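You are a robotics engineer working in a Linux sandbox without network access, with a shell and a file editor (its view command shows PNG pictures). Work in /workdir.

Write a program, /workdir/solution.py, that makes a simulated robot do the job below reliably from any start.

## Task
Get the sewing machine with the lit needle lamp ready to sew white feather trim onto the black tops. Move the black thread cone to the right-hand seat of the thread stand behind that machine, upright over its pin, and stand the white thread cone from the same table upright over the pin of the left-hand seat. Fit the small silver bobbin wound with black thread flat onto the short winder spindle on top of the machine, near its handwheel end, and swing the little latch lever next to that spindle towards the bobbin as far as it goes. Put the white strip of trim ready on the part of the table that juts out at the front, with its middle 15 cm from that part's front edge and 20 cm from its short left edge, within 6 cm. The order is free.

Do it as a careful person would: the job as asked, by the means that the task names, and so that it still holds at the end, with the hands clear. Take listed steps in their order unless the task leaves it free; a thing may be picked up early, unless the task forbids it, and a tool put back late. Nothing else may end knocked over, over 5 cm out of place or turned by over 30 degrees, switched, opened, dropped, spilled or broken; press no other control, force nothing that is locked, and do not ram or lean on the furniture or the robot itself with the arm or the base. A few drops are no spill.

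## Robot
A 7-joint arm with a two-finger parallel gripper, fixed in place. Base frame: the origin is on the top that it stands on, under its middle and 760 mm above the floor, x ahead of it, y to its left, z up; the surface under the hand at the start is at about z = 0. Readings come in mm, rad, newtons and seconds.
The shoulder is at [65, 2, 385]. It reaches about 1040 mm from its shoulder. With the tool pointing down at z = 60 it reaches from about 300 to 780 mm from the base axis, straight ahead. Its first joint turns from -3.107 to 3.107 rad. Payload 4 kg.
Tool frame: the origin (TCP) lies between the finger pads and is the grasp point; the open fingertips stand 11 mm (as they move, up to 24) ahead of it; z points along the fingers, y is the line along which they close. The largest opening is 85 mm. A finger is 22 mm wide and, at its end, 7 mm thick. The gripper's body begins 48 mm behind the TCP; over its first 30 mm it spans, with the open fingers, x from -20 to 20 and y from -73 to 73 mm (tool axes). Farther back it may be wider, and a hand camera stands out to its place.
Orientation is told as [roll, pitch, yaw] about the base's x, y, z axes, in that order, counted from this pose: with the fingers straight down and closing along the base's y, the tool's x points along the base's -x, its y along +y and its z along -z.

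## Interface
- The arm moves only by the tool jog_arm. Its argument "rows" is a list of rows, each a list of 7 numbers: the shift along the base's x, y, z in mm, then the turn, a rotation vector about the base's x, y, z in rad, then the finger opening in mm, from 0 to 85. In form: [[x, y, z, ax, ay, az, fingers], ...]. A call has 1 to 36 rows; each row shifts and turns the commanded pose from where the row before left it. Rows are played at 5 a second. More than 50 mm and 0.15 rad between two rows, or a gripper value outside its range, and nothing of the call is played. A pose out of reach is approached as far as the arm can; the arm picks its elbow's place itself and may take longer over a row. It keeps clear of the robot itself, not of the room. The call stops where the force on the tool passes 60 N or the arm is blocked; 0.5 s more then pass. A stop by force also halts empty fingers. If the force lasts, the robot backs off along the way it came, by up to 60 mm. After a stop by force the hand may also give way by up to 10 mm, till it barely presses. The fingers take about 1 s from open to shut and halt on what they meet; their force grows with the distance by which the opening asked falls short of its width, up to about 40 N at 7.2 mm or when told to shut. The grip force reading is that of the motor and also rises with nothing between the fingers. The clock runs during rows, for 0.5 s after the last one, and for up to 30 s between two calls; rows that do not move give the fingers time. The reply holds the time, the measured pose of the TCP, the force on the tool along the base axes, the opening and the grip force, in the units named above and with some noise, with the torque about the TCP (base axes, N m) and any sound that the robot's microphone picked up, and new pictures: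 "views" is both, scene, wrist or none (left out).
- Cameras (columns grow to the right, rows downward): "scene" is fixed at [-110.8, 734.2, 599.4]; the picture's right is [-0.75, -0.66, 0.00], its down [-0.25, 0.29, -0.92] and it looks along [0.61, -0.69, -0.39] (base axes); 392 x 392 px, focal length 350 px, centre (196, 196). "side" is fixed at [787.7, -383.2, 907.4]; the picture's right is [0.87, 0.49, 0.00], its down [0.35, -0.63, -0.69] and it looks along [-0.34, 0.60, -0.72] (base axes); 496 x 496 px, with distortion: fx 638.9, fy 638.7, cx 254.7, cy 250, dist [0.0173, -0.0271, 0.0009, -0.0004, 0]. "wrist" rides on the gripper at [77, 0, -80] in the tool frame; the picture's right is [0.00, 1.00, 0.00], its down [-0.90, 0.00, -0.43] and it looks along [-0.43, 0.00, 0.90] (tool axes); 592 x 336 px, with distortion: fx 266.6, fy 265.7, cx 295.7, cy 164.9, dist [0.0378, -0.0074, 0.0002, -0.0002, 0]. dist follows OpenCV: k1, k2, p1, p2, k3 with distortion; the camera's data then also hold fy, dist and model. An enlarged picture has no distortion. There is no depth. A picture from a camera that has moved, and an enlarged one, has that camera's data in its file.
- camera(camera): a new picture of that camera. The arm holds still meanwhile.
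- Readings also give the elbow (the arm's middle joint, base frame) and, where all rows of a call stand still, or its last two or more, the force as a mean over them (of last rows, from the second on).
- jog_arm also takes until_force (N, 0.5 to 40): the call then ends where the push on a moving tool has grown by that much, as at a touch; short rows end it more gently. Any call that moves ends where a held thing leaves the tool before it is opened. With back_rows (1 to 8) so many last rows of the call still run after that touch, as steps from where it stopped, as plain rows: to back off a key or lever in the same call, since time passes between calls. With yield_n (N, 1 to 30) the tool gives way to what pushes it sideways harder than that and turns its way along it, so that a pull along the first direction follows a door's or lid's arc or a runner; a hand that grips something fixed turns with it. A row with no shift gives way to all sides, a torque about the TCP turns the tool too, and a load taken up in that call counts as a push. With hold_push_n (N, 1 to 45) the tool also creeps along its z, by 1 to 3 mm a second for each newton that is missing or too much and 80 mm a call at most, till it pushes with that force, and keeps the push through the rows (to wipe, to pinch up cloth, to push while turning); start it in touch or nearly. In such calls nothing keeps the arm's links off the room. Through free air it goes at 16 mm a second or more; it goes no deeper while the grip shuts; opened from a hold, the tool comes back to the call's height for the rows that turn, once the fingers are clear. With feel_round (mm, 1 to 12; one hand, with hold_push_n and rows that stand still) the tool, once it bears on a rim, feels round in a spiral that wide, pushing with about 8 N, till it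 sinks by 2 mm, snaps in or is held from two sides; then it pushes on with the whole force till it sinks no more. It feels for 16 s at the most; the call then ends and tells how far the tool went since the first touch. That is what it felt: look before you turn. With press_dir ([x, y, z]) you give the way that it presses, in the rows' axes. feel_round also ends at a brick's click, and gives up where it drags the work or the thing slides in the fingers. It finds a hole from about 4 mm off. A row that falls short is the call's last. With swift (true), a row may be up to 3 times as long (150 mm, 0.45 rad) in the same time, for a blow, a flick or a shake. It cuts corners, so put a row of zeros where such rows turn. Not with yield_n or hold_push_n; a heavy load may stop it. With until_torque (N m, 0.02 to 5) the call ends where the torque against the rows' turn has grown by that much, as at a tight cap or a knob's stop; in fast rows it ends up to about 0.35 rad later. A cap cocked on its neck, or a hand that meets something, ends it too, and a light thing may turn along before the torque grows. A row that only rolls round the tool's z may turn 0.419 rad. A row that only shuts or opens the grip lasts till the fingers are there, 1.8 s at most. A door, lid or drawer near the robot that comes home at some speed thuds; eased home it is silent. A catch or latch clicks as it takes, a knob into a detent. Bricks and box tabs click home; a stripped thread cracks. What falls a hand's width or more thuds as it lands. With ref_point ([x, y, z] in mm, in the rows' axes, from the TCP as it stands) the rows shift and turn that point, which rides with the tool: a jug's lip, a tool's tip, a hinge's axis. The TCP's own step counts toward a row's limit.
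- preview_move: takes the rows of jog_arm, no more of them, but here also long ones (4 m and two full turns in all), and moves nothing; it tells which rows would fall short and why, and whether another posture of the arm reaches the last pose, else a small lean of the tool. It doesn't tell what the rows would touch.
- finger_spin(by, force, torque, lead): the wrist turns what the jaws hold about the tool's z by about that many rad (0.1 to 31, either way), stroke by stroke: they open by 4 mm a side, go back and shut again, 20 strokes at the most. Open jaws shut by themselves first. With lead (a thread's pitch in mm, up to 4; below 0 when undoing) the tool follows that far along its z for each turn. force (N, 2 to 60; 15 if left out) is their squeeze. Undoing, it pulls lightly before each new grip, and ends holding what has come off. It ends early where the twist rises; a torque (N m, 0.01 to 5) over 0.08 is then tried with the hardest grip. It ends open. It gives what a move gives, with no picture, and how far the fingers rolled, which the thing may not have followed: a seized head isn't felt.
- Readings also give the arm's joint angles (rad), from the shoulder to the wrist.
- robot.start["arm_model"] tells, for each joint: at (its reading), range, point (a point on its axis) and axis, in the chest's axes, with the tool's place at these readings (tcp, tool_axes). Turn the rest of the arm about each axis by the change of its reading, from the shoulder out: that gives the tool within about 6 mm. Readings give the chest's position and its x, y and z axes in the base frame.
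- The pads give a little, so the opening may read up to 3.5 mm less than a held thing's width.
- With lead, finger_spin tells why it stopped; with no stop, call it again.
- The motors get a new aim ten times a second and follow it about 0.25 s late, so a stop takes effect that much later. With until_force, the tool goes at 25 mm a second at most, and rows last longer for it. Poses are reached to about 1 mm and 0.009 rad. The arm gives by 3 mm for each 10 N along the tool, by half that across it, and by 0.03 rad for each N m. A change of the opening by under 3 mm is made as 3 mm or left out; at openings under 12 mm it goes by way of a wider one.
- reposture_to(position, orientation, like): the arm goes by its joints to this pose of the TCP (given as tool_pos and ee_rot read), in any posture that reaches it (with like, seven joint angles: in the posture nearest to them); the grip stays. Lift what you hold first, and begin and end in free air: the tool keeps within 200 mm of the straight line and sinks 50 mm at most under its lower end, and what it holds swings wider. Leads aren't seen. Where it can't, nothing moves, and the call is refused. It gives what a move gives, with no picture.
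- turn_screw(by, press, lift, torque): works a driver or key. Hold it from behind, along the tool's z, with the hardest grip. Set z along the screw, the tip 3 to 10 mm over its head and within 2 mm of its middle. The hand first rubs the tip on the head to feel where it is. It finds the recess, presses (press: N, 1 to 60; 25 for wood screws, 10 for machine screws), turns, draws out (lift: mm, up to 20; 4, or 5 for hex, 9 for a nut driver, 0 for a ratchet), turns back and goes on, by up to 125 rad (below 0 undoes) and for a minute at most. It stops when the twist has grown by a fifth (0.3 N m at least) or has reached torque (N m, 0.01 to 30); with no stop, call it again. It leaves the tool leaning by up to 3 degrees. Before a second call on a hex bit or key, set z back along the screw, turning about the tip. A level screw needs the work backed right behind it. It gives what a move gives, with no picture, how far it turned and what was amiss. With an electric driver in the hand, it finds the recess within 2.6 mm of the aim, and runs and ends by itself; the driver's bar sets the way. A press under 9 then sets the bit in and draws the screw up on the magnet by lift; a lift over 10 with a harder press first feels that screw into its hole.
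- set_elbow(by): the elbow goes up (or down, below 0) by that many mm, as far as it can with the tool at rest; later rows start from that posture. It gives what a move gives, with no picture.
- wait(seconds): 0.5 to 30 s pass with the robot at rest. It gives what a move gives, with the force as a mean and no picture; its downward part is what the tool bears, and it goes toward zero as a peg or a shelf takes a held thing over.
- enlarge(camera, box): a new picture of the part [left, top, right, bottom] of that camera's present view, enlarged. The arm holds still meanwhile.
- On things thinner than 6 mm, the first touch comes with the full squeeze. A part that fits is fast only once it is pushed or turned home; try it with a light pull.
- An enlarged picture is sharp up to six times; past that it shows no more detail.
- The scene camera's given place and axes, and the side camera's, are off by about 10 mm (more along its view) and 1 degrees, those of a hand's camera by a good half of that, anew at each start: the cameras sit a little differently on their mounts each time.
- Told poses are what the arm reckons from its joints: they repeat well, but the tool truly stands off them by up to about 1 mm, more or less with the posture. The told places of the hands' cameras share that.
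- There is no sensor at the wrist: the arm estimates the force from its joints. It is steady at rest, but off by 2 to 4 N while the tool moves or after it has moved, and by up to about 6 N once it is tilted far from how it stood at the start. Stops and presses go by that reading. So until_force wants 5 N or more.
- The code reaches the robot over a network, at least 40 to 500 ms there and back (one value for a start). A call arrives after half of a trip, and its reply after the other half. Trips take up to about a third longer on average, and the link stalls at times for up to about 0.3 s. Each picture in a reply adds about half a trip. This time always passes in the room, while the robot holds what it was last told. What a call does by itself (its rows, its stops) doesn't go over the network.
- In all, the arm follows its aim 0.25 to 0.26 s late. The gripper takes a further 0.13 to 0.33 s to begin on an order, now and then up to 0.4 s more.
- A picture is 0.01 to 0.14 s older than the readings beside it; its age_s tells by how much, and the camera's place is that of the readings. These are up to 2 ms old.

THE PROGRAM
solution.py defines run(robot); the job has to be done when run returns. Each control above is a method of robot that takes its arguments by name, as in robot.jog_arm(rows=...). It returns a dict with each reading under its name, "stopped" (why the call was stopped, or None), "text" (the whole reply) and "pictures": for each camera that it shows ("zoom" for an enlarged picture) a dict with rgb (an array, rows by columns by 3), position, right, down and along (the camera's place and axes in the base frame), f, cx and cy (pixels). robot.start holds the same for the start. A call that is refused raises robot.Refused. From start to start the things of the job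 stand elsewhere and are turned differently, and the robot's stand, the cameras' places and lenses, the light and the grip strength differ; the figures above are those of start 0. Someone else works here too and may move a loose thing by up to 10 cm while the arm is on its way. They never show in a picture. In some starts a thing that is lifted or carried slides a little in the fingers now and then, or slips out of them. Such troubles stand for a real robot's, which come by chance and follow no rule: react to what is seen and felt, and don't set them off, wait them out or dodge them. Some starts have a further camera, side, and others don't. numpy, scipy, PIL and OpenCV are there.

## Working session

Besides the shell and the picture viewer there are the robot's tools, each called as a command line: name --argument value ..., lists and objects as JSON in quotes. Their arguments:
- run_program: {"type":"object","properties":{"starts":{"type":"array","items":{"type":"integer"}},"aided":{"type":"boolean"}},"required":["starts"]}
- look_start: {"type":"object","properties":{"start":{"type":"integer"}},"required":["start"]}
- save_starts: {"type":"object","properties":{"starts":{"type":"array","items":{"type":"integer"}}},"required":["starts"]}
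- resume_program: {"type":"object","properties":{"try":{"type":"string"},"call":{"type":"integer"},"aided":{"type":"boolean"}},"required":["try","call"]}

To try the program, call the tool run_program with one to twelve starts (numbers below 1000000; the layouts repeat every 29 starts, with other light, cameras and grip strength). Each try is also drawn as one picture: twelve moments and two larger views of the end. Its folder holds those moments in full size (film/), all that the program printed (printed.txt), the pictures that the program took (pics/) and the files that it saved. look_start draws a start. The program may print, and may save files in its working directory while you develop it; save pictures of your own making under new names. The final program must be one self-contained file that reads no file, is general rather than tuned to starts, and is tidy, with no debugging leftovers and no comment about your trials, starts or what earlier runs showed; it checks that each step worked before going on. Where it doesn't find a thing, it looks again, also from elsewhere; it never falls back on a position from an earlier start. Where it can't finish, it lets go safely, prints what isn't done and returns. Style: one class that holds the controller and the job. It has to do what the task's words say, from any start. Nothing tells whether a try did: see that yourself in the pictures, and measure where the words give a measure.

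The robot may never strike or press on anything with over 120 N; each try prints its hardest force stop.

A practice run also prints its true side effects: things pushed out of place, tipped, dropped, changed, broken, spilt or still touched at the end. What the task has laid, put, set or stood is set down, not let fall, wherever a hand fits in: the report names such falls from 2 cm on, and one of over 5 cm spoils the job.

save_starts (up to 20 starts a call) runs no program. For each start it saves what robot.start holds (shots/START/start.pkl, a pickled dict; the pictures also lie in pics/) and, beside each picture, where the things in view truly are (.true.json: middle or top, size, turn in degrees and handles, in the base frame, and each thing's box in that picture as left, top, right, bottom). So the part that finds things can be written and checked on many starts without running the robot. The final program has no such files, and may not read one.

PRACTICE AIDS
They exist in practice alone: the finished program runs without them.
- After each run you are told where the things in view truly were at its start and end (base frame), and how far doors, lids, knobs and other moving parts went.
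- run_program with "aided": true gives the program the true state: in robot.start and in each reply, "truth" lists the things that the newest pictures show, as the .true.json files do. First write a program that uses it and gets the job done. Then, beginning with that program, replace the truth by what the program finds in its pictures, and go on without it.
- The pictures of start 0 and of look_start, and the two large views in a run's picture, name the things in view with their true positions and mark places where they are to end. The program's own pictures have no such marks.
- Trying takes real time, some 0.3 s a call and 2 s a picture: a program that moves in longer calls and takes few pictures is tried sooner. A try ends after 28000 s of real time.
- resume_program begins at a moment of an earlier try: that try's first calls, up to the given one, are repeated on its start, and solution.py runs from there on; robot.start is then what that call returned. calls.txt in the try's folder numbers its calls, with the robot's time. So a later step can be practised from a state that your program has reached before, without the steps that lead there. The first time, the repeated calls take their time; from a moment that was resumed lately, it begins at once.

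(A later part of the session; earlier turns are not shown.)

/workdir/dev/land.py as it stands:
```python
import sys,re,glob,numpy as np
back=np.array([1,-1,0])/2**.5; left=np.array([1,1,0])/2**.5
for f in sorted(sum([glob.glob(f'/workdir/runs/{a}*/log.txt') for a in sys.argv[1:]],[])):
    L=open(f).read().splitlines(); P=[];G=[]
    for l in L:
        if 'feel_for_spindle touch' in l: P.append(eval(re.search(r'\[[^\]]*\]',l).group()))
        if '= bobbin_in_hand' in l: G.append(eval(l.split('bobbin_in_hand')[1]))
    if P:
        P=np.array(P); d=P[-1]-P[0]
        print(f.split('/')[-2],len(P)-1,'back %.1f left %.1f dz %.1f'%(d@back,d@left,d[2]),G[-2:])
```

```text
truly, at the end (base frame, mm): thread cone middle [583.0, -68.0, 318.0], turned -135.0 degrees; thread stand second seat top [583.0, -67.0, 260.0], turned -135.0 degrees; thread cone middle [725.0, 31.0, 318.0], turned 108.0 degrees; thread stand first seat top [725.0, 32.0, 260.0], turned -135.0 degrees; bobbin middle [648.0, 272.0, 231.0], turned -92.0 degrees; winder spindle top [647.0, 272.0, 226.0], turned -135.0 degrees; bobbin winder latch middle [635.0, 251.0, 233.0], turned to 26.0 degrees (shut 0.0, open 26.0); feather trim middle [455.0, 411.0, 1.0], its own corners [[370.0, 318.0, 1.0], [556.0, 488.0, 1.0], [533.0, 508.0, 1.0], [352.0, 342.0, 1.0]], 100% lying open; sewing table front strip top [134.0, 120.0, 0.0], turned -135.0 degrees; sew button middle [606.0, 321.0, 176.0], slid to -0.0 (shut 0.0, open 3.0); needle lamp button middle [585.0, 300.0, 176.0], slid to -0.0 (shut 0.0, open 3.0); power switch middle [561.0, 277.0, 176.0], turned to 14.0 degrees (shut -14.0, open 14.0); winder spindle middle [647.0, 272.0, 225.0], turned to -0.2 degrees (shut 0.0, open 360.0); stitch length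 dial middle [582.0, 295.0, 98.0], turned to 0.0 degrees (shut -90.0, open 90.0); pre-tension knob middle [760.0, 462.0, 188.0], turned to 90.0 degrees (shut 0.0, open 180.0); handwheel middle [547.0, 172.0, 150.0], turned to 0.0 degrees (shut 0.0, open 360.0)
truly, parts that move: bobbin winder latch turns from 0 (shut) to 26 (open) degrees: 0 at the start, 0 to 26 on the way, 26 at the end; power switch turns from -14 (shut) to 14 (open) degrees: 14 at the start, 14 to 14 on the way, 14 at the end; winder spindle turns from 0 (shut) to 360 (open) degrees: 0 at the start, -0.2 to 0 on the way, -0.2 at the end; needle lamp button slides from 0 (shut) to 3 (open) mm: -0 at the start, -0 to -0 on the way, -0 at the end; handwheel turns from 0 (shut) to 360 (open) degrees: 0 at the start, 0 to 0 on the way, 0 at the end; sew button slides from 0 (shut) to 3 (open) mm: -0 at the start, -0 to -0 on the way, -0 at the end; stitch length dial turns from -90 (shut) to 90 (open) degrees: 0 at the start, 0 to 0 on the way, 0 at the end; pre-tension knob turns from 0 (shut) to 180 (open) degrees: 90 at the start, 90 to 90 on the way, 90 at the end
The machine is ready.
 220.0 mount [-8.   0.5  8.7] [-0.   0.2  0.6] winder [646.1 272.  226.6] seats {'right': [581.8, -67.2, 261.1], 'left': [723.9, 31.5, 260.1]} cpu 10

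start 132: the program ran to its end; ended at 249 s after 154 calls; force stops 0; side effects: none; picture: runs/053_start132/film.png
truly, at the start (base frame, mm): thread cone middle [725.0, 32.0, 318.0], turned -135.0 degrees; thread stand second seat top [583.0, -67.0, 260.0], turned -135.0 degrees; thread cone middle [386.0, 280.0, 58.0], turned -23.0 degrees; thread stand first seat top [725.0, 32.0, 260.0], turned -135.0 degrees; bobbin middle [443.0, 361.0, 5.0], turned 3.0 degrees; winder spindle top [647.0, 272.0, 226.0], turned -135.0 degrees; bobbin winder latch middle [629.0, 248.0, 233.0], turned to 0.0 degrees (shut 0.0, open 26.0); feather trim middle [212.0, 141.0, 1.0], its own corners [[114.0, 222.0, 1.0], [296.0, 46.0, 2.0], [315.0, 70.0, 1.0], [137.0, 241.0, 1.0]], 100% lying open; sewing table front strip top [134.0, 120.0, 0.0], turned -135.0 degrees; power switch middle [561.0, 277.0, 176.0], turned to 14.0 degrees (shut -14.0, open 14.0); needle lamp button middle [585.0, 300.0, 176.0], slid to -0.0 (shut 0.0, open 3.0); winder spindle middle [647.0, 272.0, 225.0], turned to 0.0 degrees (shut 0.0, open 360.0); sew button middle [606.0, 321.0, 176.0], slid to -0.0 (shut 0.0, open 3.0); handwheel middle [547.0, 172.0, 150.0], turned to 0.0 degrees (shut 0.0, open 360.0)
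truly, at the end (base frame, mm): thread cone middle [584.0, -67.0, 318.0], turned -135.0 degrees; thread stand second seat top [583.0, -67.0, 260.0], turned -135.0 degrees; thread cone middle [725.0, 31.0, 318.0], turned -23.0 degrees; thread stand first seat top [725.0, 32.0, 260.0], turned -135.0 degrees; bobbin middle [647.0, 272.0, 231.0], turned 3.0 degrees; winder spindle top [647.0, 272.0, 226.0], turned -135.0 degrees; bobbin winder latch middle [635.0, 251.0, 233.0], turned to 26.0 degrees (shut 0.0, open 26.0); feather trim middle [459.0, 411.0, 1.0], its own corners [[369.0, 327.0, 1.0], [571.0, 461.0, 1.0], [556.0, 487.0, 1.0], [351.0, 351.0, 1.0]], 100% lying open; sewing table front strip top [134.0, 120.0, 0.0], turned -135.0 degrees; sew button middle [606.0, 321.0, 176.0], slid to -0.0 (shut 0.0, open 3.0); needle lamp button middle [585.0, 300.0, 176.0], slid to -0.0 (shut 0.0, open 3.0); power switch middle [561.0, 277.0, 176.0], turned to 14.0 degrees (shut -14.0, open 14.0); winder spindle middle [647.0, 272.0, 225.0], turned to 0.7 degrees (shut 0.0, open 360.0); stitch length dial middle [582.0, 295.0, 98.0], turned to 0.0 degrees (shut -90.0, open 90.0); pre-tension knob middle [760.0, 462.0, 188.0], turned to 90.0 degrees (shut 0.0, open 180.0); handwheel middle [547.0, 172.0, 150.0], turned to 0.0 degrees (shut 0.0, open 360.0)
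truly, parts that move: bobbin winder latch turns from 0 (shut) to 26 (open) degrees: 0 at the start, 0 to 26 on the way, 26 at the end; power switch turns from -14 (shut) to 14 (open) degrees: 14 at the start, 14 to 14 on the way, 14 at the end; needle lamp button slides from 0 (shut) to 3 (open) mm: -0 at the start, -0 to -0 on the way, -0 at the end; winder spindle turns from 0 (shut) to 360 (open) degrees: 0 at the start, 0 to 0.7 on the way, 0.7 at the end; sew button slides from 0 (shut) to 3 (open) mm: -0 at the start, -0 to -0 on the way, -0 at the end; handwheel turns from 0 (shut) to 360 (open) degrees: 0 at the start, 0 to 0 on the way, 0 at the end; stitch length dial turns from -90 (shut) to 90 (open) degrees: 0 at the start, 0 to 0 on the way, 0 at the end; pre-tension knob turns from 0 (shut) to 180 (open) degrees: 90 at the start, 90 to 90 on the way, 90 at the end
The machine is ready.
 248.4 mount [ 0.1 -3.  11.2] [-0.  -0.2 -0.4] winder [647.1 271.8 227. ] seats {'right': [582.1, -66.9, 260.7], 'left': [724.5, 31.4, 260.1]} cpu 10

start 133: the program ran to its end; ended at 257 s after 154 calls; force stops 0; side effects: none; picture: runs/053_start133/film.png
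truly, at the start (base frame, mm): thread cone middle [725.0, 32.0, 318.0], turned -135.0 degrees; thread stand second seat top [583.0, -67.0, 260.0], turned -135.0 degrees; thread cone middle [286.0, 385.0, 58.0], turned -63.0 degrees; thread stand first seat top [725.0, 32.0, 260.0], turned -135.0 degrees; bobbin middle [374.0, 443.0, 5.0], turned -10.0 degrees; winder spindle top [647.0, 272.0, 226.0], turned -135.0 degrees; bobbin winder latch middle [629.0, 248.0, 233.0], turned to 0.0 degrees (shut 0.0, open 26.0); feather trim middle [212.0, 141.0, 1.0], its own corners [[114.0, 222.0, 1.0], [296.0, 46.0, 2.0], [315.0, 70.0, 1.0], [137.0, 241.0, 1.0]], 100% lying open; sewing table front strip top [134.0, 120.0, 0.0], turned -135.0 degrees
truly, at the end (base frame, mm): thread cone middle [584.0, -66.0, 318.0], turned -135.0 degrees; thread stand second seat top [583.0, -67.0, 260.0], turned -135.0 degrees; thread cone middle [725.0, 31.0, 318.0], turned -61.0 degrees; thread stand first seat top [725.0, 32.0, 260.0], turned -135.0 degrees; bobbin middle [647.0, 273.0, 231.0], turned -22.0 degrees; winder spindle top [647.0, 272.0, 226.0], turned -135.0 degrees; bobbin winder latch middle [635.0, 251.0, 233.0], turned to 26.0 degrees (shut 0.0, open 26.0); feather trim middle [457.0, 413.0, 1.0], its own corners [[370.0, 321.0, 1.0], [559.0, 488.0, 1.0], [537.0, 509.0, 1.0], [353.0, 346.0, 1.0]], 100% lying open; sewing table front strip top [134.0, 120.0, 0.0], turned -135.0 degrees; sew button middle [606.0, 321.0, 176.0], slid to -0.0 (shut 0.0, open 3.0); needle lamp button middle [585.0, 300.0, 176.0], slid to -0.0 (shut 0.0, open 3.0); power switch middle [561.0, 277.0, 176.0], turned to 14.0 degrees (shut -14.0, open 14.0); winder spindle middle [647.0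, 272.0, 225.0], turned to -0.4 degrees (shut 0.0, open 360.0); stitch length dial middle [582.0, 295.0, 98.0], turned to 0.0 degrees (shut -90.0, open 90.0); pre-tension knob middle [760.0, 462.0, 188.0], turned to 90.0 degrees (shut 0.0, open 180.0); handwheel middle [547.0, 172.0, 150.0], turned to 0.0 degrees (shut 0.0, open 360.0)
truly, parts that move: bobbin winder latch turns from 0 (shut) to 26 (open) degrees: 0 at the start, 0 to 26 on the way, 26 at the end; power switch turns from -14 (shut) to 14 (open) degrees: 14 at the start, 14 to 14 on the way, 14 at the end; winder spindle turns from 0 (shut) to 360 (open) degrees: 0 at the start, -0.4 to 0.1 on the way, -0.4 at the end; needle lamp button slides from 0 (shut) to 3 (open) mm: -0 at the start, -0 to -0 on the way, -0 at the end; handwheel turns from 0 (shut) to 360 (open) degrees: 0 at the start, 0 to 0 on the way, 0 at the end; sew button slides from 0 (shut) to 3 (open) mm: -0 at the start, -0 to -0 on the way, -0 at the end; stitch length dial turns from -90 (shut) to 90 (open) degrees: 0 at the start, 0 to 0 on the way, 0 at the end; pre-tension knob turns from 0 (shut) to 180 (open) degrees: 90 at the start, 90 to 90 on the way, 90 at the end
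The machine is ready.
 256.9 mount [ 2.5 -3.6 -1.3] [ 0.1 -0.2 -0.3] winder [647.  271.8 226.6] seats {'right': [582.9, -67.1, 260.5], 'left': [724.8, 31.5, 259.8]} cpu 10

start 134: the program ran to its end; ended at 251 s after 179 calls; force stops 0; side effects: none; picture: runs/053_start134/film.png
truly, at the start (base frame, mm): thread cone middle [760.0, 67.0, 318.0], turned -135.0 degrees; thread stand second seat top [619.0, -32.0, 260.0], turned -135.0 degrees; thread cone middle [344.0, 366.0, 58.0], turned 64.0 degrees; thread stand first seat top [760.0, 67.0, 260.0], turned -135.0 degrees; bobbin middle [429.0, 432.0, 5.0], turned -141.0 degrees; winder spindle top [682.0, 308.0, 226.0], turned -135.0 degrees; bobbin winder latch middle [664.0, 283.0, 233.0], turned to 0.0 degrees (shut 0.0, open 26.0); feather trim middle [247.0, 177.0, 1.0], its own corners [[149.0, 257.0, 1.0], [332.0, 82.0, 2.0], [350.0, 106.0, 1.0], [172.0, 276.0, 1.0]], 100% lying open; sewing table front strip top [170.0, 156.0, 0.0], turned -135.0 degrees; power switch middle [596.0, 312.0, 176.0], turned to 14.0 degrees (shut -14.0, open 14.0); winder spindle middle [682.0, 308.0, 225.0], turned to 0.0 degrees (shut 0.0, open 360.0); handwheel middle [582.0, 207.0, 150.0], turned to 0.0 degrees (shut 0.0, open 360.0); needle lamp button middle [621.0, 335.0, 176.0], slid to -0.0 (shut 0.0, open 3.0)
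truly, at the end (base frame, mm): 
truly, parts that move: bobbin winder latch turns from 0 (shut) to 26 (open) degrees: 0 at the start, 0 to 0 on the way, 0 at the end; power switch turns from -14 (shut) to 14 (open) degrees: 14 at the start, 14 to 14 on the way, 14 at the end; winder spindle turns from 0 (shut) to 360 (open) degrees: 0 at the start, -0.2 to 0 on the way, -0.2 at the end; handwheel turns from 0 (shut) to 360 (open) degrees: 0 at the start, 0 to 0 on the way, 0 at the end; needle lamp button slides from 0 (shut) to 3 (open) mm: -0 at the start, -0 to -0 on the way, -0 at the end; sew button slides from 0 (shut) to 3 (open) mm: -0 at the start, -0 to -0 on the way, -0 at the end; stitch length dial turns from -90 (shut) to 90 (open) degrees: 0 at the start, 0 to 0 on the way, 0 at the end; reverse lever turns from 0 (shut) to 24 (open) degrees: -0 at the start, -0 to -0 on the way, -0 at the end
the bobbin: it slipped out of the fingers
The machine is ready.
 250.7 mount [-2.   0.7 -9. ] [-0.   0.  -0.1] winder [683.6 307.4 226.9] seats {'right': [619.2, -33.2, 259.6], 'left': [760.2, 66.9, 261.5]} cpu 13

start 135: the program ran to its end; ended at 231 s after 155 calls; force stops 0; side effects: none; picture: runs/053_start135/film.png
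truly, at the start (base frame, mm): thread cone middle [725.0, 32.0, 318.0], turned -135.0 degrees; thread stand second seat top [583.0, -67.0, 260.0], turned -135.0 degrees; thread cone middle [370.0, 325.0, 58.0], turned 157.0 degrees; thread stand first seat top [725.0, 32.0, 260.0], turned -135.0 degrees; bobbin middle [482.0, 371.0, 5.0], turned -167.0 degrees; winder spindle top [647.0, 272.0, 226.0], turned -135.0 degrees; bobbin winder latch middle [629.0, 248.0, 233.0], turned to 0.0 degrees (shut 0.0, open 26.0); feather trim middle [212.0, 141.0, 1.0], its own corners [[114.0, 222.0, 1.0], [296.0, 46.0, 2.0], [315.0, 70.0, 1.0], [137.0, 241.0, 1.0]], 100% lying open; sewing table front strip top [134.0, 120.0, 0.0], turned -135.0 degrees
truly, at the end (base frame, mm): thread cone middle [585.0, -68.0, 318.0], turned -135.0 degrees; thread stand second seat top [583.0, -67.0, 260.0], turned -135.0 degrees; thread cone middle [727.0, 31.0, 318.0], turned 157.0 degrees; thread stand first seat top [725.0, 32.0, 260.0], turned -135.0 degrees; bobbin middle [647.0, 272.0, 231.0], turned -157.0 degrees; winder spindle top [647.0, 272.0, 226.0], turned -135.0 degrees; bobbin winder latch middle [635.0, 251.0, 233.0], turned to 26.0 degrees (shut 0.0, open 26.0); feather trim middle [457.0, 415.0, 1.0], its own corners [[368.0, 324.0, 1.0], [558.0, 489.0, 1.0], [537.0, 510.0, 1.0], [351.0, 349.0, 1.0]], 100% lying open; sewing table front strip top [134.0, 120.0, 0.0], turned -135.0 degrees; sew button middle [606.0, 321.0, 176.0], slid to -0.0 (shut 0.0, open 3.0); needle lamp button middle [585.0, 300.0, 176.0], slid to -0.0 (shut 0.0, open 3.0); power switch middle [561.0, 277.0, 176.0], turned to 14.0 degrees (shut -14.0, open 14.0); winder spindle middle [647.0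, 272.0, 225.0], turned to 3.3 degrees (shut 0.0, open 360.0); stitch length dial middle [582.0, 295.0, 98.0], turned to 0.0 degrees (shut -90.0, open 90.0); pre-tension knob middle [760.0, 462.0, 188.0], turned to 90.0 degrees (shut 0.0, open 180.0); handwheel middle [547.0, 172.0, 150.0], turned to 0.0 degrees (shut 0.0, open 360.0)
truly, parts that move: bobbin winder latch turns from 0 (shut) to 26 (open) degrees: 0 at the start, 0 to 26 on the way, 26 at the end; handwheel turns from 0 (shut) to 360 (open) degrees: 0 at the start, 0 to 0 on the way, 0 at the end; power switch turns from -14 (shut) to 14 (open) degrees: 14 at the start, 14 to 14 on the way, 14 at the end; winder spindle turns from 0 (shut) to 360 (open) degrees: 0 at the start, 0 to 3.7 on the way, 3.3 at the end; needle lamp button slides from 0 (shut) to 3 (open) mm: -0 at the start, -0 to -0 on the way, -0 at the end; sew button slides from 0 (shut) to 3 (open) mm: -0 at the start, -0 to -0 on the way, -0 at the end; stitch length dial turns from -90 (shut) to 90 (open) degrees: 0 at the start, 0 to 0 on the way, 0 at the end; pre-tension knob turns from 0 (shut) to 180 (open) degrees: 90 at the start, 90 to 90 on the way, 90 at the end
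The machine is ready.
 230.9 mount [-2.   9.1 -1.5] [-0.3 -0.1  0.1] winder [647.4 273.1 226.3] seats {'right': [583.5, -66.6, 259.9], 'left': [725.3, 32.5, 259.5]} cpu 10

start 136: the program ran to its end; ended at 260 s after 186 calls; force stops 0; side effects: none; picture: runs/053_start136/film.png
truly, at the start (base frame, mm): thread cone middle [725.0, 32.0, 318.0], turned -135.0 degrees; thread stand second seat top [583.0, -67.0, 260.0], turned -135.0 degrees; thread cone middle [421.0, 296.0, 58.0], turned 1.0 degrees; thread stand first seat top [725.0, 32.0, 260.0], turned -135.0 degrees; bobbin middle [380.0, 430.0, 5.0], turned -91.0 degrees; winder spindle top [647.0, 272.0, 226.0], turned -135.0 degrees; bobbin winder latch middle [629.0, 248.0, 233.0], turned to 0.0 degrees (shut 0.0, open 26.0); feather trim middle [212.0, 141.0, 1.0], its own corners [[114.0, 222.0, 1.0], [296.0, 46.0, 2.0], [315.0, 70.0, 1.0], [137.0, 241.0, 1.0]], 100% lying open; sewing table front strip top [134.0, 120.0, 0.0], turned -135.0 degrees
truly, at the end (base frame, mm): thread cone middle [583.0, -67.0, 318.0], turned -135.0 degrees; thread stand second seat top [583.0, -67.0, 260.0], turned -135.0 degrees; thread cone middle [728.0, 29.0, 318.0], turned 1.0 degrees; thread stand first seat top [725.0, 32.0, 260.0], turned -135.0 degrees; bobbin middle [646.0, 272.0, 231.0], turned -87.0 degrees; winder spindle top [647.0, 272.0, 226.0], turned -135.0 degrees; bobbin winder latch middle [635.0, 251.0, 233.0], turned to 26.0 degrees (shut 0.0, open 26.0); feather trim middle [454.0, 412.0, 1.0], its own corners [[370.0, 317.0, 1.0], [553.0, 490.0, 1.0], [531.0, 510.0, 1.0], [352.0, 341.0, 1.0]], 100% lying open; sewing table front strip top [134.0, 120.0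, 0.0], turned -135.0 degrees; sew button middle [606.0, 321.0, 176.0], slid to -0.0 (shut 0.0, open 3.0); needle lamp button middle [585.0, 300.0, 176.0], slid to -0.0 (shut 0.0, open 3.0); power switch middle [561.0, 277.0, 176.0], turned to 14.0 degrees (shut -14.0, open 14.0); winder spindle middle [647.0, 272.0, 225.0], turned to 25.1 degrees (shut 0.0, open 360.0); stitch length dial middle [582.0, 295.0, 98.0], turned to 0.0 degrees (shut -90.0, open 90.0); pre-tension knob middle [760.0, 462.0, 188.0], turned to 90.0 degrees (shut 0.0, open 180.0); handwheel middle [547.0, 172.0, 150.0], turned to 0.0 degrees (shut 0.0, open 360.0)
truly, parts that move: bobbin winder latch turns from 0 (shut) to 26 (open) degrees: 0 at the start, 0 to 26 on the way, 26 at the end; power switch turns from -14 (shut) to 14 (open) degrees: 14 at the start, 14 to 14 on the way, 14 at the end; winder spindle turns from 0 (shut) to 360 (open) degrees: 0 at the start, 0 to 25.1 on the way, 25.1 at the end; needle lamp button slides from 0 (shut) to 3 (open) mm: -0 at the start, -0 to -0 on the way, -0 at the end; handwheel turns from 0 (shut) to 360 (open) degrees: 0 at the start, 0 to 0 on the way, 0 at the end; sew button slides from 0 (shut) to 3 (open) mm: -0 at the start, -0 to -0 on the way, -0 at the end; stitch length dial turns from -90 (shut) to 90 (open) degrees: 0 at the start, 0 to 0 on the way, 0 at the end; reverse lever turns from 0 (shut) to 24 (open) degrees: -0 at the start, -0 to -0 on the way, -0 at the end
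the bobbin: it is no longer where it was
The machine is ready.
 260.1 mount [ 6.  -3.8  5.9] [ 0.5  0.6 -0.2] winder [647.6 271.4 225.2] seats {'right': [583.2, -67.4, 260.1], 'left': [725.7, 30.4, 258.4]} cpu 14
```

```bash
cd /workdir; python dev/land.py 053; cat runs/049_start122/printed.txt; ls runs/053_start134 runs/053_start134/film; sed -n 1,30p runs/053_start127/log.txt | cut -c1-220
```

```text
053_start125 0 back 0.0 left 0.0 dz 0.0 [[0.65, -0.79, 27.25]]
053_start126 0 back 0.0 left 0.0 dz 0.0 [[1.51, -0.17, 28.67]]
053_start127 0 back 0.0 left 0.0 dz 0.0 [[1.39, -1.34, 27.27]]
053_start128 1 back 1.3 left 0.7 dz -11.0 [[0.9, 0.13, 27.89]]
053_start129 0 back 0.0 left 0.0 dz 0.0 [[1.82, -0.85, 27.35]]
053_start130 0 back 0.0 left 0.0 dz 0.0 [[1.58, 0.34, 26.74]]
053_start131 0 back 0.0 left 0.0 dz 0.0 [[1.68, -0.27, 27.55]]
053_start132 0 back 0.0 left 0.0 dz 0.0 [[1.49, 1.11, 26.07]]
053_start133 0 back 0.0 left 0.0 dz 0.0 [[1.9, 0.69, 27.07]]
053_start134 0 back 0.0 left 0.0 dz 0.0 [[0.97, 1.36, 27.24], [1.52, 0.9, 25.61]]
053_start135 0 back 0.0 left 0.0 dz 0.0 [[0.48, 0.85, 28.39]]
053_start136 3 back -1.6 left -1.3 dz -11.2 [[0.78, -0.2, 28.74]]
the bobbin: it slipped out of the fingers
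The machine is ready.
runs/053_start134:
calls.txt
film
film.png
log.pkl
log.txt
pics
printed.txt
solution.py

runs/053_start134/film:
00_0s.png
01_20s.png
02_40s.png
03_58s.png
04_77s.png
05_94s.png
06_107s.png
07_131s.png
08_156s.png
09_184s.png
10_218s.png
11_251s.png
   0.0   . __init__ __init__ [422.0, 182.7, 551.0] w 85.3     q 0.1 0.3 -0.5 1.1 0.1 1.8 2.6
   2.0   . _run_code take_posture [389.9, 240.4, 519.8] w 85.3     q 0.3 0.3 -0.4 1.2 0.1 1.7 1.6
   4.2   . _run_code take_posture [389.9, 240.2, 519.9] w 85.3     q 0.7 0.2 0.1 1.2 -0.0 1.7 1.8
   5.4   . travel move [390.4, 239.9, 520.3] w 85.3     q 0.5 0.3 0.1 1.2 -0.4 1.8 2.0
   5.4 PIC 0 find_table
   5.4 = table_in [-44.78, [527.03, 700.4, -0.0]]
   7.2   . travel move [582.9, 313.2, 450.0] w 85.3     q 0.7 0.8 0.2 0.6 0.0 1.8 1.8
   7.2 PIC 1 look_from_each
   8.5   . travel move [544.7, 196.6, 449.8] w 85.3     q 0.5 0.5 0.2 1.0 -0.1 1.6 2.1
   8.5 PIC 2 look_from_each
   8.5 = sweep_for_rings [[0.71, [688.5, 310.86, 216.0]], [0.44, [665.7, 310.86, 246.0]]]
  12.5   . calibrate_on_winder move [709.2, 308.5, 313.4] w 85.3     q 0.6 0.8 0.2 1.0 0.2 1.0 2.4
  12.5 PIC 3 calibrate_on_winder
  12.5 = adjust_mount 0.0
  15.1   . calibrate_on_winder move [590.0, 350.0, 360.9] w 85.3     q 0.6 0.8 0.1 0.7 -0.1 1.6 2.1
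  15.1 PIC 4 calibrate_on_winder
  15.1 = adjust_mount 0.2
  17.8   . calibrate_on_winder move [693.6, 197.0, 308.8] w 85.3     q 0.1 0.9 0.0 0.8 -0.5 1.4 1.7
  17.8 PIC 5 calibrate_on_winder
  17.8 = adjust_mount 0.2
  18.8   . calibrate_on_winder move [693.0, 194.2, 307.8] w 85.3 stopped in row 2: the arm was blocked; the commanded pose is now the m    q 0.1 0.9 0.0 0.8 -0.5 1.4 1.7
  20.0   . clear_hand fingers [693.0, 194.2, 307.8] w 85.3     q 0.1 0.9 0.0 0.8 -0.5 1.4 1.7
  20.9   . _run_code clear_hand [692.3, 194.9, 311.2] w 85.3 stopped in row 2: the arm was blocked; the commanded pose is now the m    q 0.1 0.9 0.0 0.8 -0.5 1.4 1.7
  21.9   . clear_hand fingers [692.0, 194.8, 310.8] w 85.3     q 0.1 0.9 0.0 0.8 -0.5 1.4 1.7
  24.3   . travel move [583.4, 312.7, 450.1] w 85.3     q 0.7 0.8 0.2 0.6 0.0 1.8 1.8
  24.3 PIC 6 look_from_each
  25.9   . travel move [544.8, 197.2, 450.1] w 85.3     q 0.4 0.5 0.1 1.0 -0.1 1.6 2.1
  25.9 PIC 7 look_from_each
  25.9 = sweep_for_rings [[0.73, [690.9, 308.46, 216.0]], [0.38, [545.7, 234.06, 276.0]]]
  30.2   . calibrate_on_winder move [711.5, 305.5, 314.9] w 85.3     q 0.6 0.8 0.1 1.0 0.2 1.0 2.4
```

View /workdir/runs/053_start134/film.png

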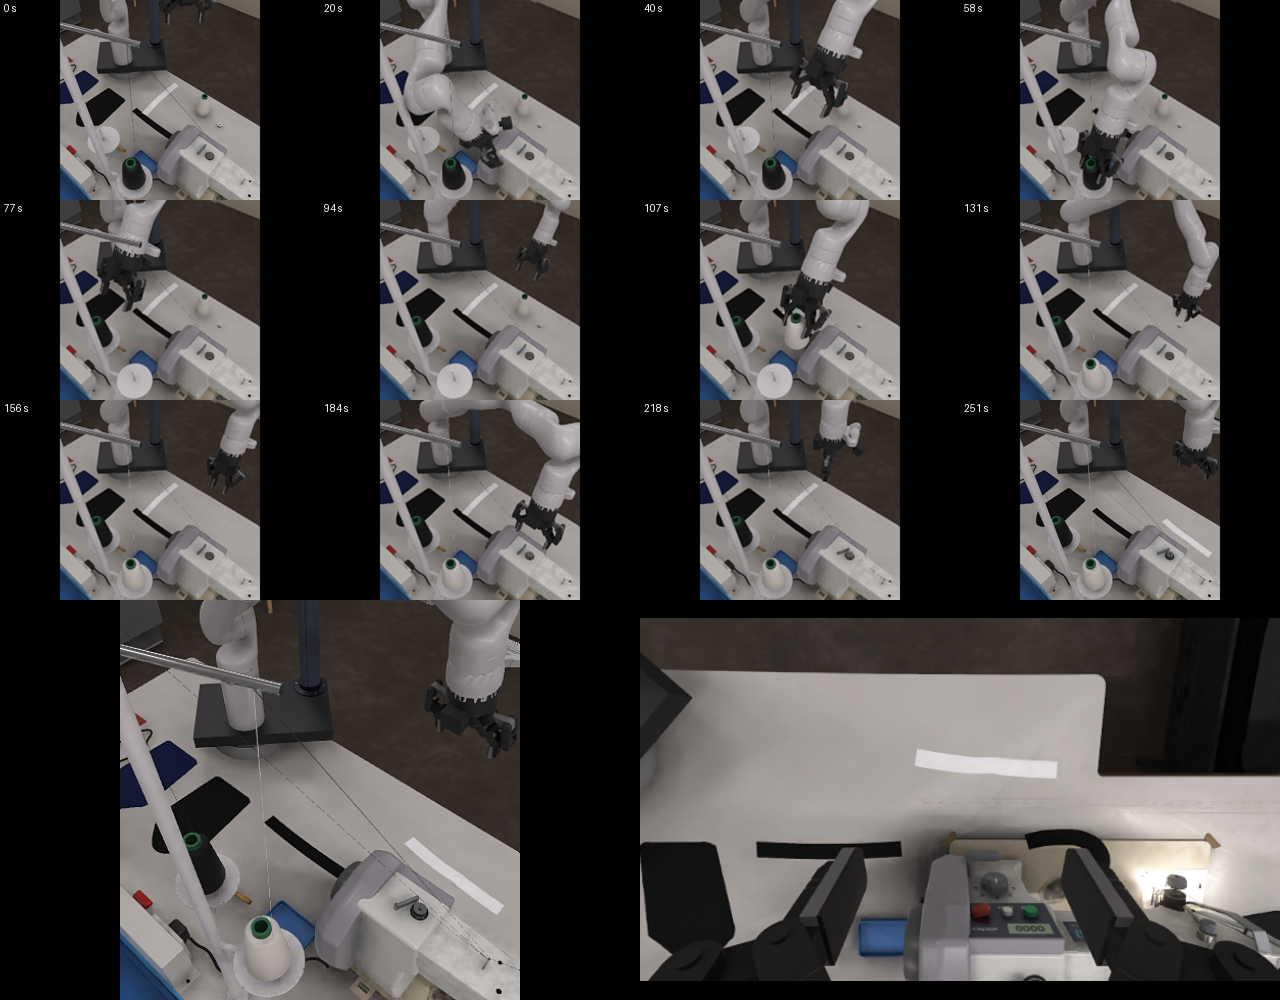

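```bash
cd /workdir; grep -n -i "left the tool\|slip" runs/053_start134/log.txt | cut -c1-260; awk '$1>136 && $1<185' runs/053_start134/log.txt | cut -c1-230; echo; grep -l "blocked" runs/0[45]*/log.txt; grep -h "blocked" runs/0[45]*/log.txt | cut -c1-200
```

```text
150: 140.9   . pick_bobbin_off_table move [457.6, 343.3, 53.5] w 0.0 stopped in row 4: the held thing left the tool; the commanded pose is    [('bobbin', [483.0, 363.0, 5.0], 180)] q 0.9 1.0 0.2 1.6 -0.1 0.6 1.6
 136.3   . grip_bobbin touch [428.6, 433.1, 27.7] w 36.0    [('bobbin', [429.0, 432.0, 5.0], 0)] q 1.1 1.1 0.3 1.4 -0.1 0.7 1.5
 138.0   . grasp fingers [428.9, 433.9, 28.1] w 20.7    [('bobbin', [430.0, 433.0, 5.0], 0)] q 1.1 1.1 0.3 1.4 -0.1 0.7 1.5
 139.2   . pick_bobbin move [428.8, 433.9, 53.1] w 20.7    [('bobbin', [430.0, 432.0, 30.0], 0)] q 1.1 1.1 0.3 1.4 -0.1 0.8 1.5
 139.2 PIC 39 bobbin_in_hand
 139.2 = bobbin_in {'top': [432.45, 432.1, 34.02], 'by_size': [431.75, 432.78, 34.99]}
 139.2 = bobbin_in_hand [0.97, 1.36, 27.24]
 140.9   . pick_bobbin_off_table move [457.6, 343.3, 53.5] w 0.0 stopped in row 4: the held thing left the tool; the commanded pose is    [('bobbin', [483.0, 363.0, 5.0], 180)] q 0.9 1.0 0.2 1.6 -0.1 0.6 1.6
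 142.5   . clear_hand fingers [457.7, 343.5, 53.7] w 12.0    [('bobbin', [483.0, 363.0, 5.0], 180)] q 0.9 1.0 0.2 1.6 -0.1 0.6 1.6
 143.9   . _run_code clear_hand [457.0, 343.2, 133.5] w 12.0    [('bobbin', [483.0, 363.0, 5.0], 180)] q 0.9 0.8 0.2 1.6 -0.0 0.8 1.6
 145.9   . clear_hand fingers [457.3, 343.4, 133.4] w 85.2    [('bobbin', [483.0, 363.0, 5.0], 180)] q 0.9 0.8 0.2 1.6 -0.0 0.8 1.6
 147.5   . look_from travel [457.1, 343.1, 340.6] w 85.2     q 1.0 0.6 0.3 1.3 -0.0 1.3 1.6
 149.1   . travel move [445.8, 418.4, 399.4] w 85.2     q 0.7 0.7 0.1 1.0 -0.3 1.6 1.7
 149.1 PIC 40 look_from_each
 149.1 = dark_spots_in [[482.74, 362.06, 9.0], [472.11, 362.31, 9.0], [631.91, 578.85, 9.0], [548.63, 280.79, 9.0], [640.38, 357.51, 9.0], [476.07, 238.35, 9.0], [570.77, 297.02, 9.0]]
 149.1 PIC 41 look_for_bobbin
 149.1 = bobbin_in {'top': [484.18, 361.81, 9.0], 'by_size': [490.46, 354.21, -31.06]}
 149.1 = bobbin_edge_in None
 149.1 PIC 42 look_for_bobbin
 149.1 = bobbin_in {'top': [484.17, 361.84, 9.0], 'by_size': [490.51, 354.17, -31.5]}
 149.1 = bobbin_edge_in None
 149.1 PIC 43 look_for_bobbin
 149.1 = bobbin_in None
 149.1 = bobbin_edge_in None
 149.1 PIC 44 look_for_bobbin
 149.1 = bobbin_in None
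 149.1 = bobbin_edge_in None
 149.1 PIC 45 look_for_bobbin
 149.1 = bobbin_in None
 149.1 = bobbin_edge_in None
 153.2   . travel move [496.8, 347.2, 399.6] w 85.2     q 0.6 0.7 0.2 1.0 -0.4 1.6 1.9
 153.2 PIC 46 look_from_each
 153.2 PIC 47 look_for_bobbin
 153.2 = bobbin_in {'top': [483.92, 361.95, 9.0], 'by_size': [486.54, 359.67, -40.29]}
 153.2 = bobbin_edge_in None
 156.0   . pick_bobbin travel [481.7, 364.5, 340.2] w 36.0     q 0.9 0.6 0.3 1.2 -0.0 1.3 1.6
 158.6   . travel move [481.6, 364.1, 83.0] w 36.0    [('bobbin', [483.0, 363.0, 5.0], 180)] q 0.9 1.0 0.2 1.4 -0.1 0.7 1.6
 158.6 PIC 48 pick_bobbin
 158.6 = bobbin_in {'top': [485.06, 362.15, 9.0], 'by_size': [486.22, 361.05, 6.47]}
 159.6   . pick_bobbin travel [482.7, 365.3, 83.0] w 36.0    [('bobbin', [483.0, 363.0, 5.0], 180)] q 0.9 1.0 0.2 1.4 -0.1 0.7 1.6
 160.6   . travel move [482.3, 364.2, 41.4] w 36.0    [('bobbin', [483.0, 363.0, 5.0], 180)] q 0.9 1.1 0.2 1.4 -0.1 0.7 1.6
 160.6 PIC 49 pick_bobbin
 160.6 = bobbin_in {'top': [485.01, 362.18, 9.0], 'by_size': [485.49, 361.72, 8.24]}
 161.6   . pick_bobbin move [483.5, 363.9, 39.0] w 36.0    [('bobbin', [483.0, 363.0, 5.0], 180)] q 0.9 1.1 0.2 1.4 -0.1 0.7 1.6
 162.8   . grip_bobbin touch [481.6, 364.8, 27.9] w 36.0    [('bobbin', [483.0, 363.0, 5.0], 180)] q 0.9 1.1 0.2 1.4 -0.1 0.6 1.6
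 164.4   . grip_bobbin touch [483.0, 365.2, 28.4] w 36.0    [('bobbin', [483.0, 363.0, 5.0], 180)] q 0.9 1.1 0.2 1.4 -0.1 0.6 1.6
 166.0   . grasp fingers [483.1, 365.0, 27.1] w 20.1    [('bobbin', [484.0, 364.0, 5.0], 180)] q 0.9 1.1 0.2 1.4 -0.1 0.6 1.6
 167.2   . pick_bobbin move [482.4, 364.9, 52.3] w 20.1    [('bobbin', [483.0, 364.0, 30.0], 180)] q 0.9 1.0 0.2 1.4 -0.1 0.7 1.6
 167.2 PIC 50 bobbin_in_hand
 167.2 = bobbin_in {'top': [485.57, 362.96, 34.18], 'by_size': [484.46, 364.03, 35.73]}
 167.2 = bobbin_in_hand [1.52, 0.9, 25.61]
 168.4   . pick_bobbin_off_table move [458.2, 343.3, 52.7] w 20.1    [('bobbin', [459.0, 342.0, 30.0], 179)] q 0.9 1.0 0.2 1.6 -0.1 0.6 1.6
 171.2   . fit_bobbin move [458.5, 342.5, 296.9] w 20.1    [('bobbin', [460.0, 341.0, 274.0], 180)] q 0.9 0.6 0.3 1.4 -0.0 1.1 1.6
 173.8   . sight_spindle move [681.8, 308.9, 283.0] w 20.1    [('bobbin', [683.0, 308.0, 260.0], 179)] q 0.6 1.1 0.3 0.5 -0.1 1.5 1.9
 173.8 PIC 51 sight_spindle
 173.8 = bobbin_in {'top': [684.13, 307.74, 266.43], 'by_size': [683.77, 308.09, 266.94]}
 175.0   . fit_bobbin feel_for_spindle [681.0, 308.4, 268.3] w 20.1    [('bobbin', [682.0, 307.0, 246.0], 180)] q 0.6 1.1 0.3 0.6 -0.1 1.5 1.9
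 179.5   . feel_for_spindle touch [681.2, 308.6, 253.1] w 19.5 stopped in row 19: the force on the tool changed by as much as was ask   [('bobbin', [683.0, 307.0, 231.0], 180)] q 0.6 1.1 0.3 0.6 -0.1 1.4 1.9
 180.9   . release fingers [681.5, 309.0, 253.0] w 28.5     q 0.6 1.1 0.3 0.6 -0.1 1.4 1.9
 181.9   . fit_bobbin move [680.7, 308.2, 303.9] w 28.5     q 0.6 1.1 0.3 0.5 -0.1 1.6 1.9
 182.7   . travel move [688.2, 303.3, 308.2] w 28.5     q 0.6 1.0 0.3 0.5 -0.0 1.6 1.9
 182.7 PIC 52 bobbin_is_fitted
 182.7 = bobbin_is_fitted True
 184.2   . find_latch travel [679.0, 298.1, 339.8] w 85.2     q 0.6 1.0 0.3 0.5 -0.0 1.6 1.9

runs/046_start94/log.txt
runs/053_start127/log.txt
 248.9   . _run_code clear_hand [508.5, 284.1, 45.7] w 48.0 stopped in row 4: the arm was blocked (hand on something outside); the  ('F', [-2.0, -2.0, -7.0]) [('bobbin', [532.0, 261.0, 7.0], 0)] q 1.4
 318.4   . _run_code clear_hand [512.6, 293.9, 46.5] w 12.1 stopped in row 4: the arm was blocked (hand on something outside); the   [('bobbin', [531.0, 259.0, 7.0], 0)] q 1.4 1.4 0.5 1.3 0.6 1.0 -2.4
 383.1   . _run_code clear_hand [513.1, 295.3, 47.1] w 12.1 stopped in row 4: the arm was blocked (hand on something outside); the   [('bobbin', [527.0, 248.0, 7.0], 0)] q 1.4 1.4 0.5 1.4 0.6 0.9 -2.4
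  18.8   . calibrate_on_winder move [693.0, 194.2, 307.8] w 85.3 stopped in row 2: the arm was blocked; the commanded pose is now the m    q 0.1 0.9 0.0 0.8 -0.5 1.4 1.7
  20.9   . _run_code clear_hand [692.3, 194.9, 311.2] w 85.3 stopped in row 2: the arm was blocked; the commanded pose is now the m    q 0.1 0.9 0.0 0.8 -0.5 1.4 1.7
```

View /workdir/runs/053_start127/film.png

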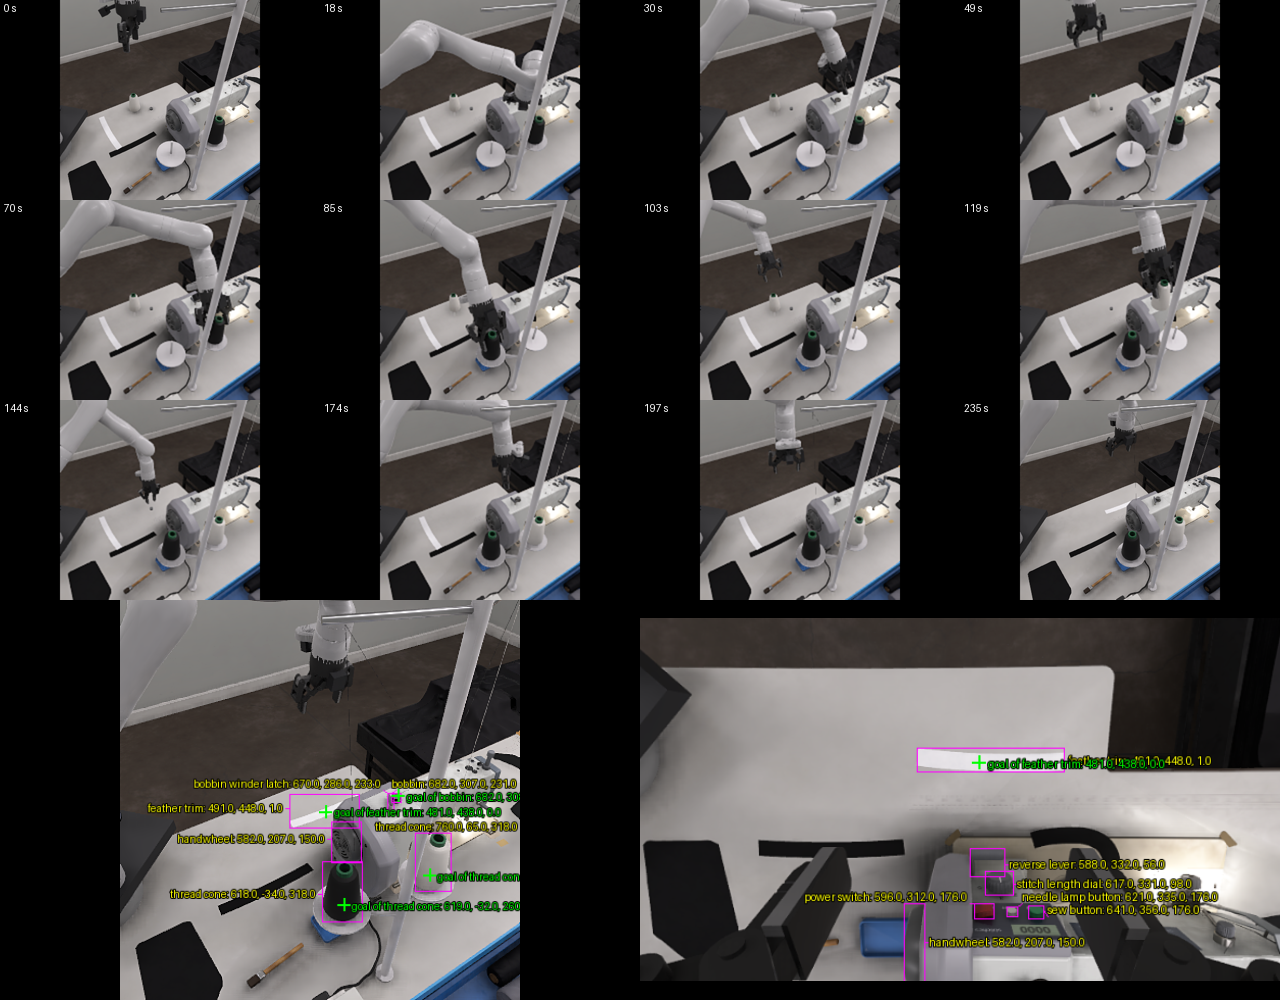

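```bash
cd /workdir; grep -l "23[01].0\], 1[78][0-9])" runs/*/log.txt; for f in $(grep -l "23[01].0\], 1[78][0-9])" runs/*/log.txt); do echo == $f; grep -A3 "23[01].0\], 1[78][0-9])" $f | tail -5 | cut -c1-220; done; echo; cat dev/kin.py | head -60
```

```text
runs/042_start81/log.txt
runs/044_start95/log.txt
runs/047_start112/log.txt
runs/053_start134/log.txt
== runs/042_start81/log.txt
 281.0   . feel_for_spindle touch [646.1, 273.4, 254.9] w 19.6 stopped in row 16: the force on the tool changed by as much as was ask   [('bobbin', [647.0, 272.0, 231.0], 179)] q 0.6 0.9 0.3 0.9 -0.1 1.3 2.0
 283.0   . release fingers [646.1, 273.4, 254.9] w 28.8     q 0.6 0.9 0.3 0.9 -0.1 1.3 2.0
 284.2   . fit_bobbin move [646.2, 273.6, 305.1] w 28.8     q 0.6 0.9 0.3 0.8 -0.1 1.4 1.9
 285.2   . travel move [652.1, 267.6, 309.2] w 28.8     q 0.6 0.9 0.3 0.9 -0.0 1.4 1.9
== runs/044_start95/log.txt
 265.2   . find_latch travel [449.6, 259.4, 389.7] w 85.1     q 1.2 0.6 1.1 1.4 -0.5 1.4 -1.3
 267.9   . travel move [587.2, 269.8, 334.1] w 85.1    [('bobbin', [646.0, 273.0, 231.0], 180)] q 0.9 0.7 0.8 1.3 -0.4 1.2 -0.1
 267.9 PIC 61 find_latch
 267.9 = latch_in [[623.76, 271.44, 238.01], [-0.33, 0.95, 0.0]]
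 271.2   . look_from travel [449.8, 260.0, 390.2] w 85.1     q 0.9 0.4 0.5 1.4 -0.2 1.4 0.8
== runs/047_start112/log.txt
 263.9   . find_latch travel [450.4, 260.3, 389.2] w 85.3     q 1.3 0.6 1.2 1.4 -0.5 1.5 -1.2
 266.6   . travel move [622.4, 303.2, 332.4] w 85.3    [('bobbin', [683.0, 308.0, 231.0], 180)] q 0.9 0.8 0.8 1.1 -0.5 1.3 -0.1
 266.6 PIC 60 find_latch
 266.6 = latch_in [[658.98, 306.36, 237.34], [-0.39, 0.92, 0.0]]
 270.0   . look_from travel [450.1, 259.7, 391.7] w 85.3     q 1.0 0.4 0.6 1.4 -0.2 1.4 0.8
== runs/053_start134/log.txt
 179.5   . feel_for_spindle touch [681.2, 308.6, 253.1] w 19.5 stopped in row 19: the force on the tool changed by as much as was ask   [('bobbin', [683.0, 307.0, 231.0], 180)] q 0.6 1.1 0.3 0.6 -0.1 1.4 1.9
 180.9   . release fingers [681.5, 309.0, 253.0] w 28.5     q 0.6 1.1 0.3 0.6 -0.1 1.4 1.9
 181.9   . fit_bobbin move [680.7, 308.2, 303.9] w 28.5     q 0.6 1.1 0.3 0.5 -0.1 1.6 1.9
 182.7   . travel move [688.2, 303.3, 308.2] w 28.5     q 0.6 1.0 0.3 0.5 -0.0 1.6 1.9

import pickle,numpy as np
from scipy.spatial.transform import Rotation as Ro
from scipy.optimize import least_squares
m=pickle.load(open('/workdir/shots/0/start.pkl','rb'))['arm_model']
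AT=np.array(m['at']); PT=np.array(m['point'])+[0,0,384.8]; AX=np.array(m['axis']); AX/=np.linalg.norm(AX,axis=1)[:,None]
T0=np.array(m['tcp'])+[0,0,384.8]; R0=np.array(m['tool_axes']).T; RG=np.array(m['range'])
def fk(q):
    R=np.eye(3); t=np.zeros(3)
    for a,p,d in zip(AX,PT,q-AT):
        r=Ro.from_rotvec(a*d).as_matrix(); t=t+R@(p-r@p); R=R@r
    return R@T0+t,R@R0
def ik(p,R,q0=None):
    az=np.arctan2(p[1],p[0]-60)
    if q0 is None:
        yaw=np.arctan2(-R[1,0],-R[0,0]); q0=np.array([az,0.3,0,1.3,0,1.4,(yaw-az)%(2*np.pi)-np.pi])
    def f(x):
        q=np.insert(x,2,0); t,r=fk(q); return np.r_[(t-p)/300,Ro.from_matrix(r@R.T).as_rotvec()]
    s=least_squares(f,np.delete(q0,2)); return np.insert(s.x,2,0),np.linalg.norm(s.fun)
```

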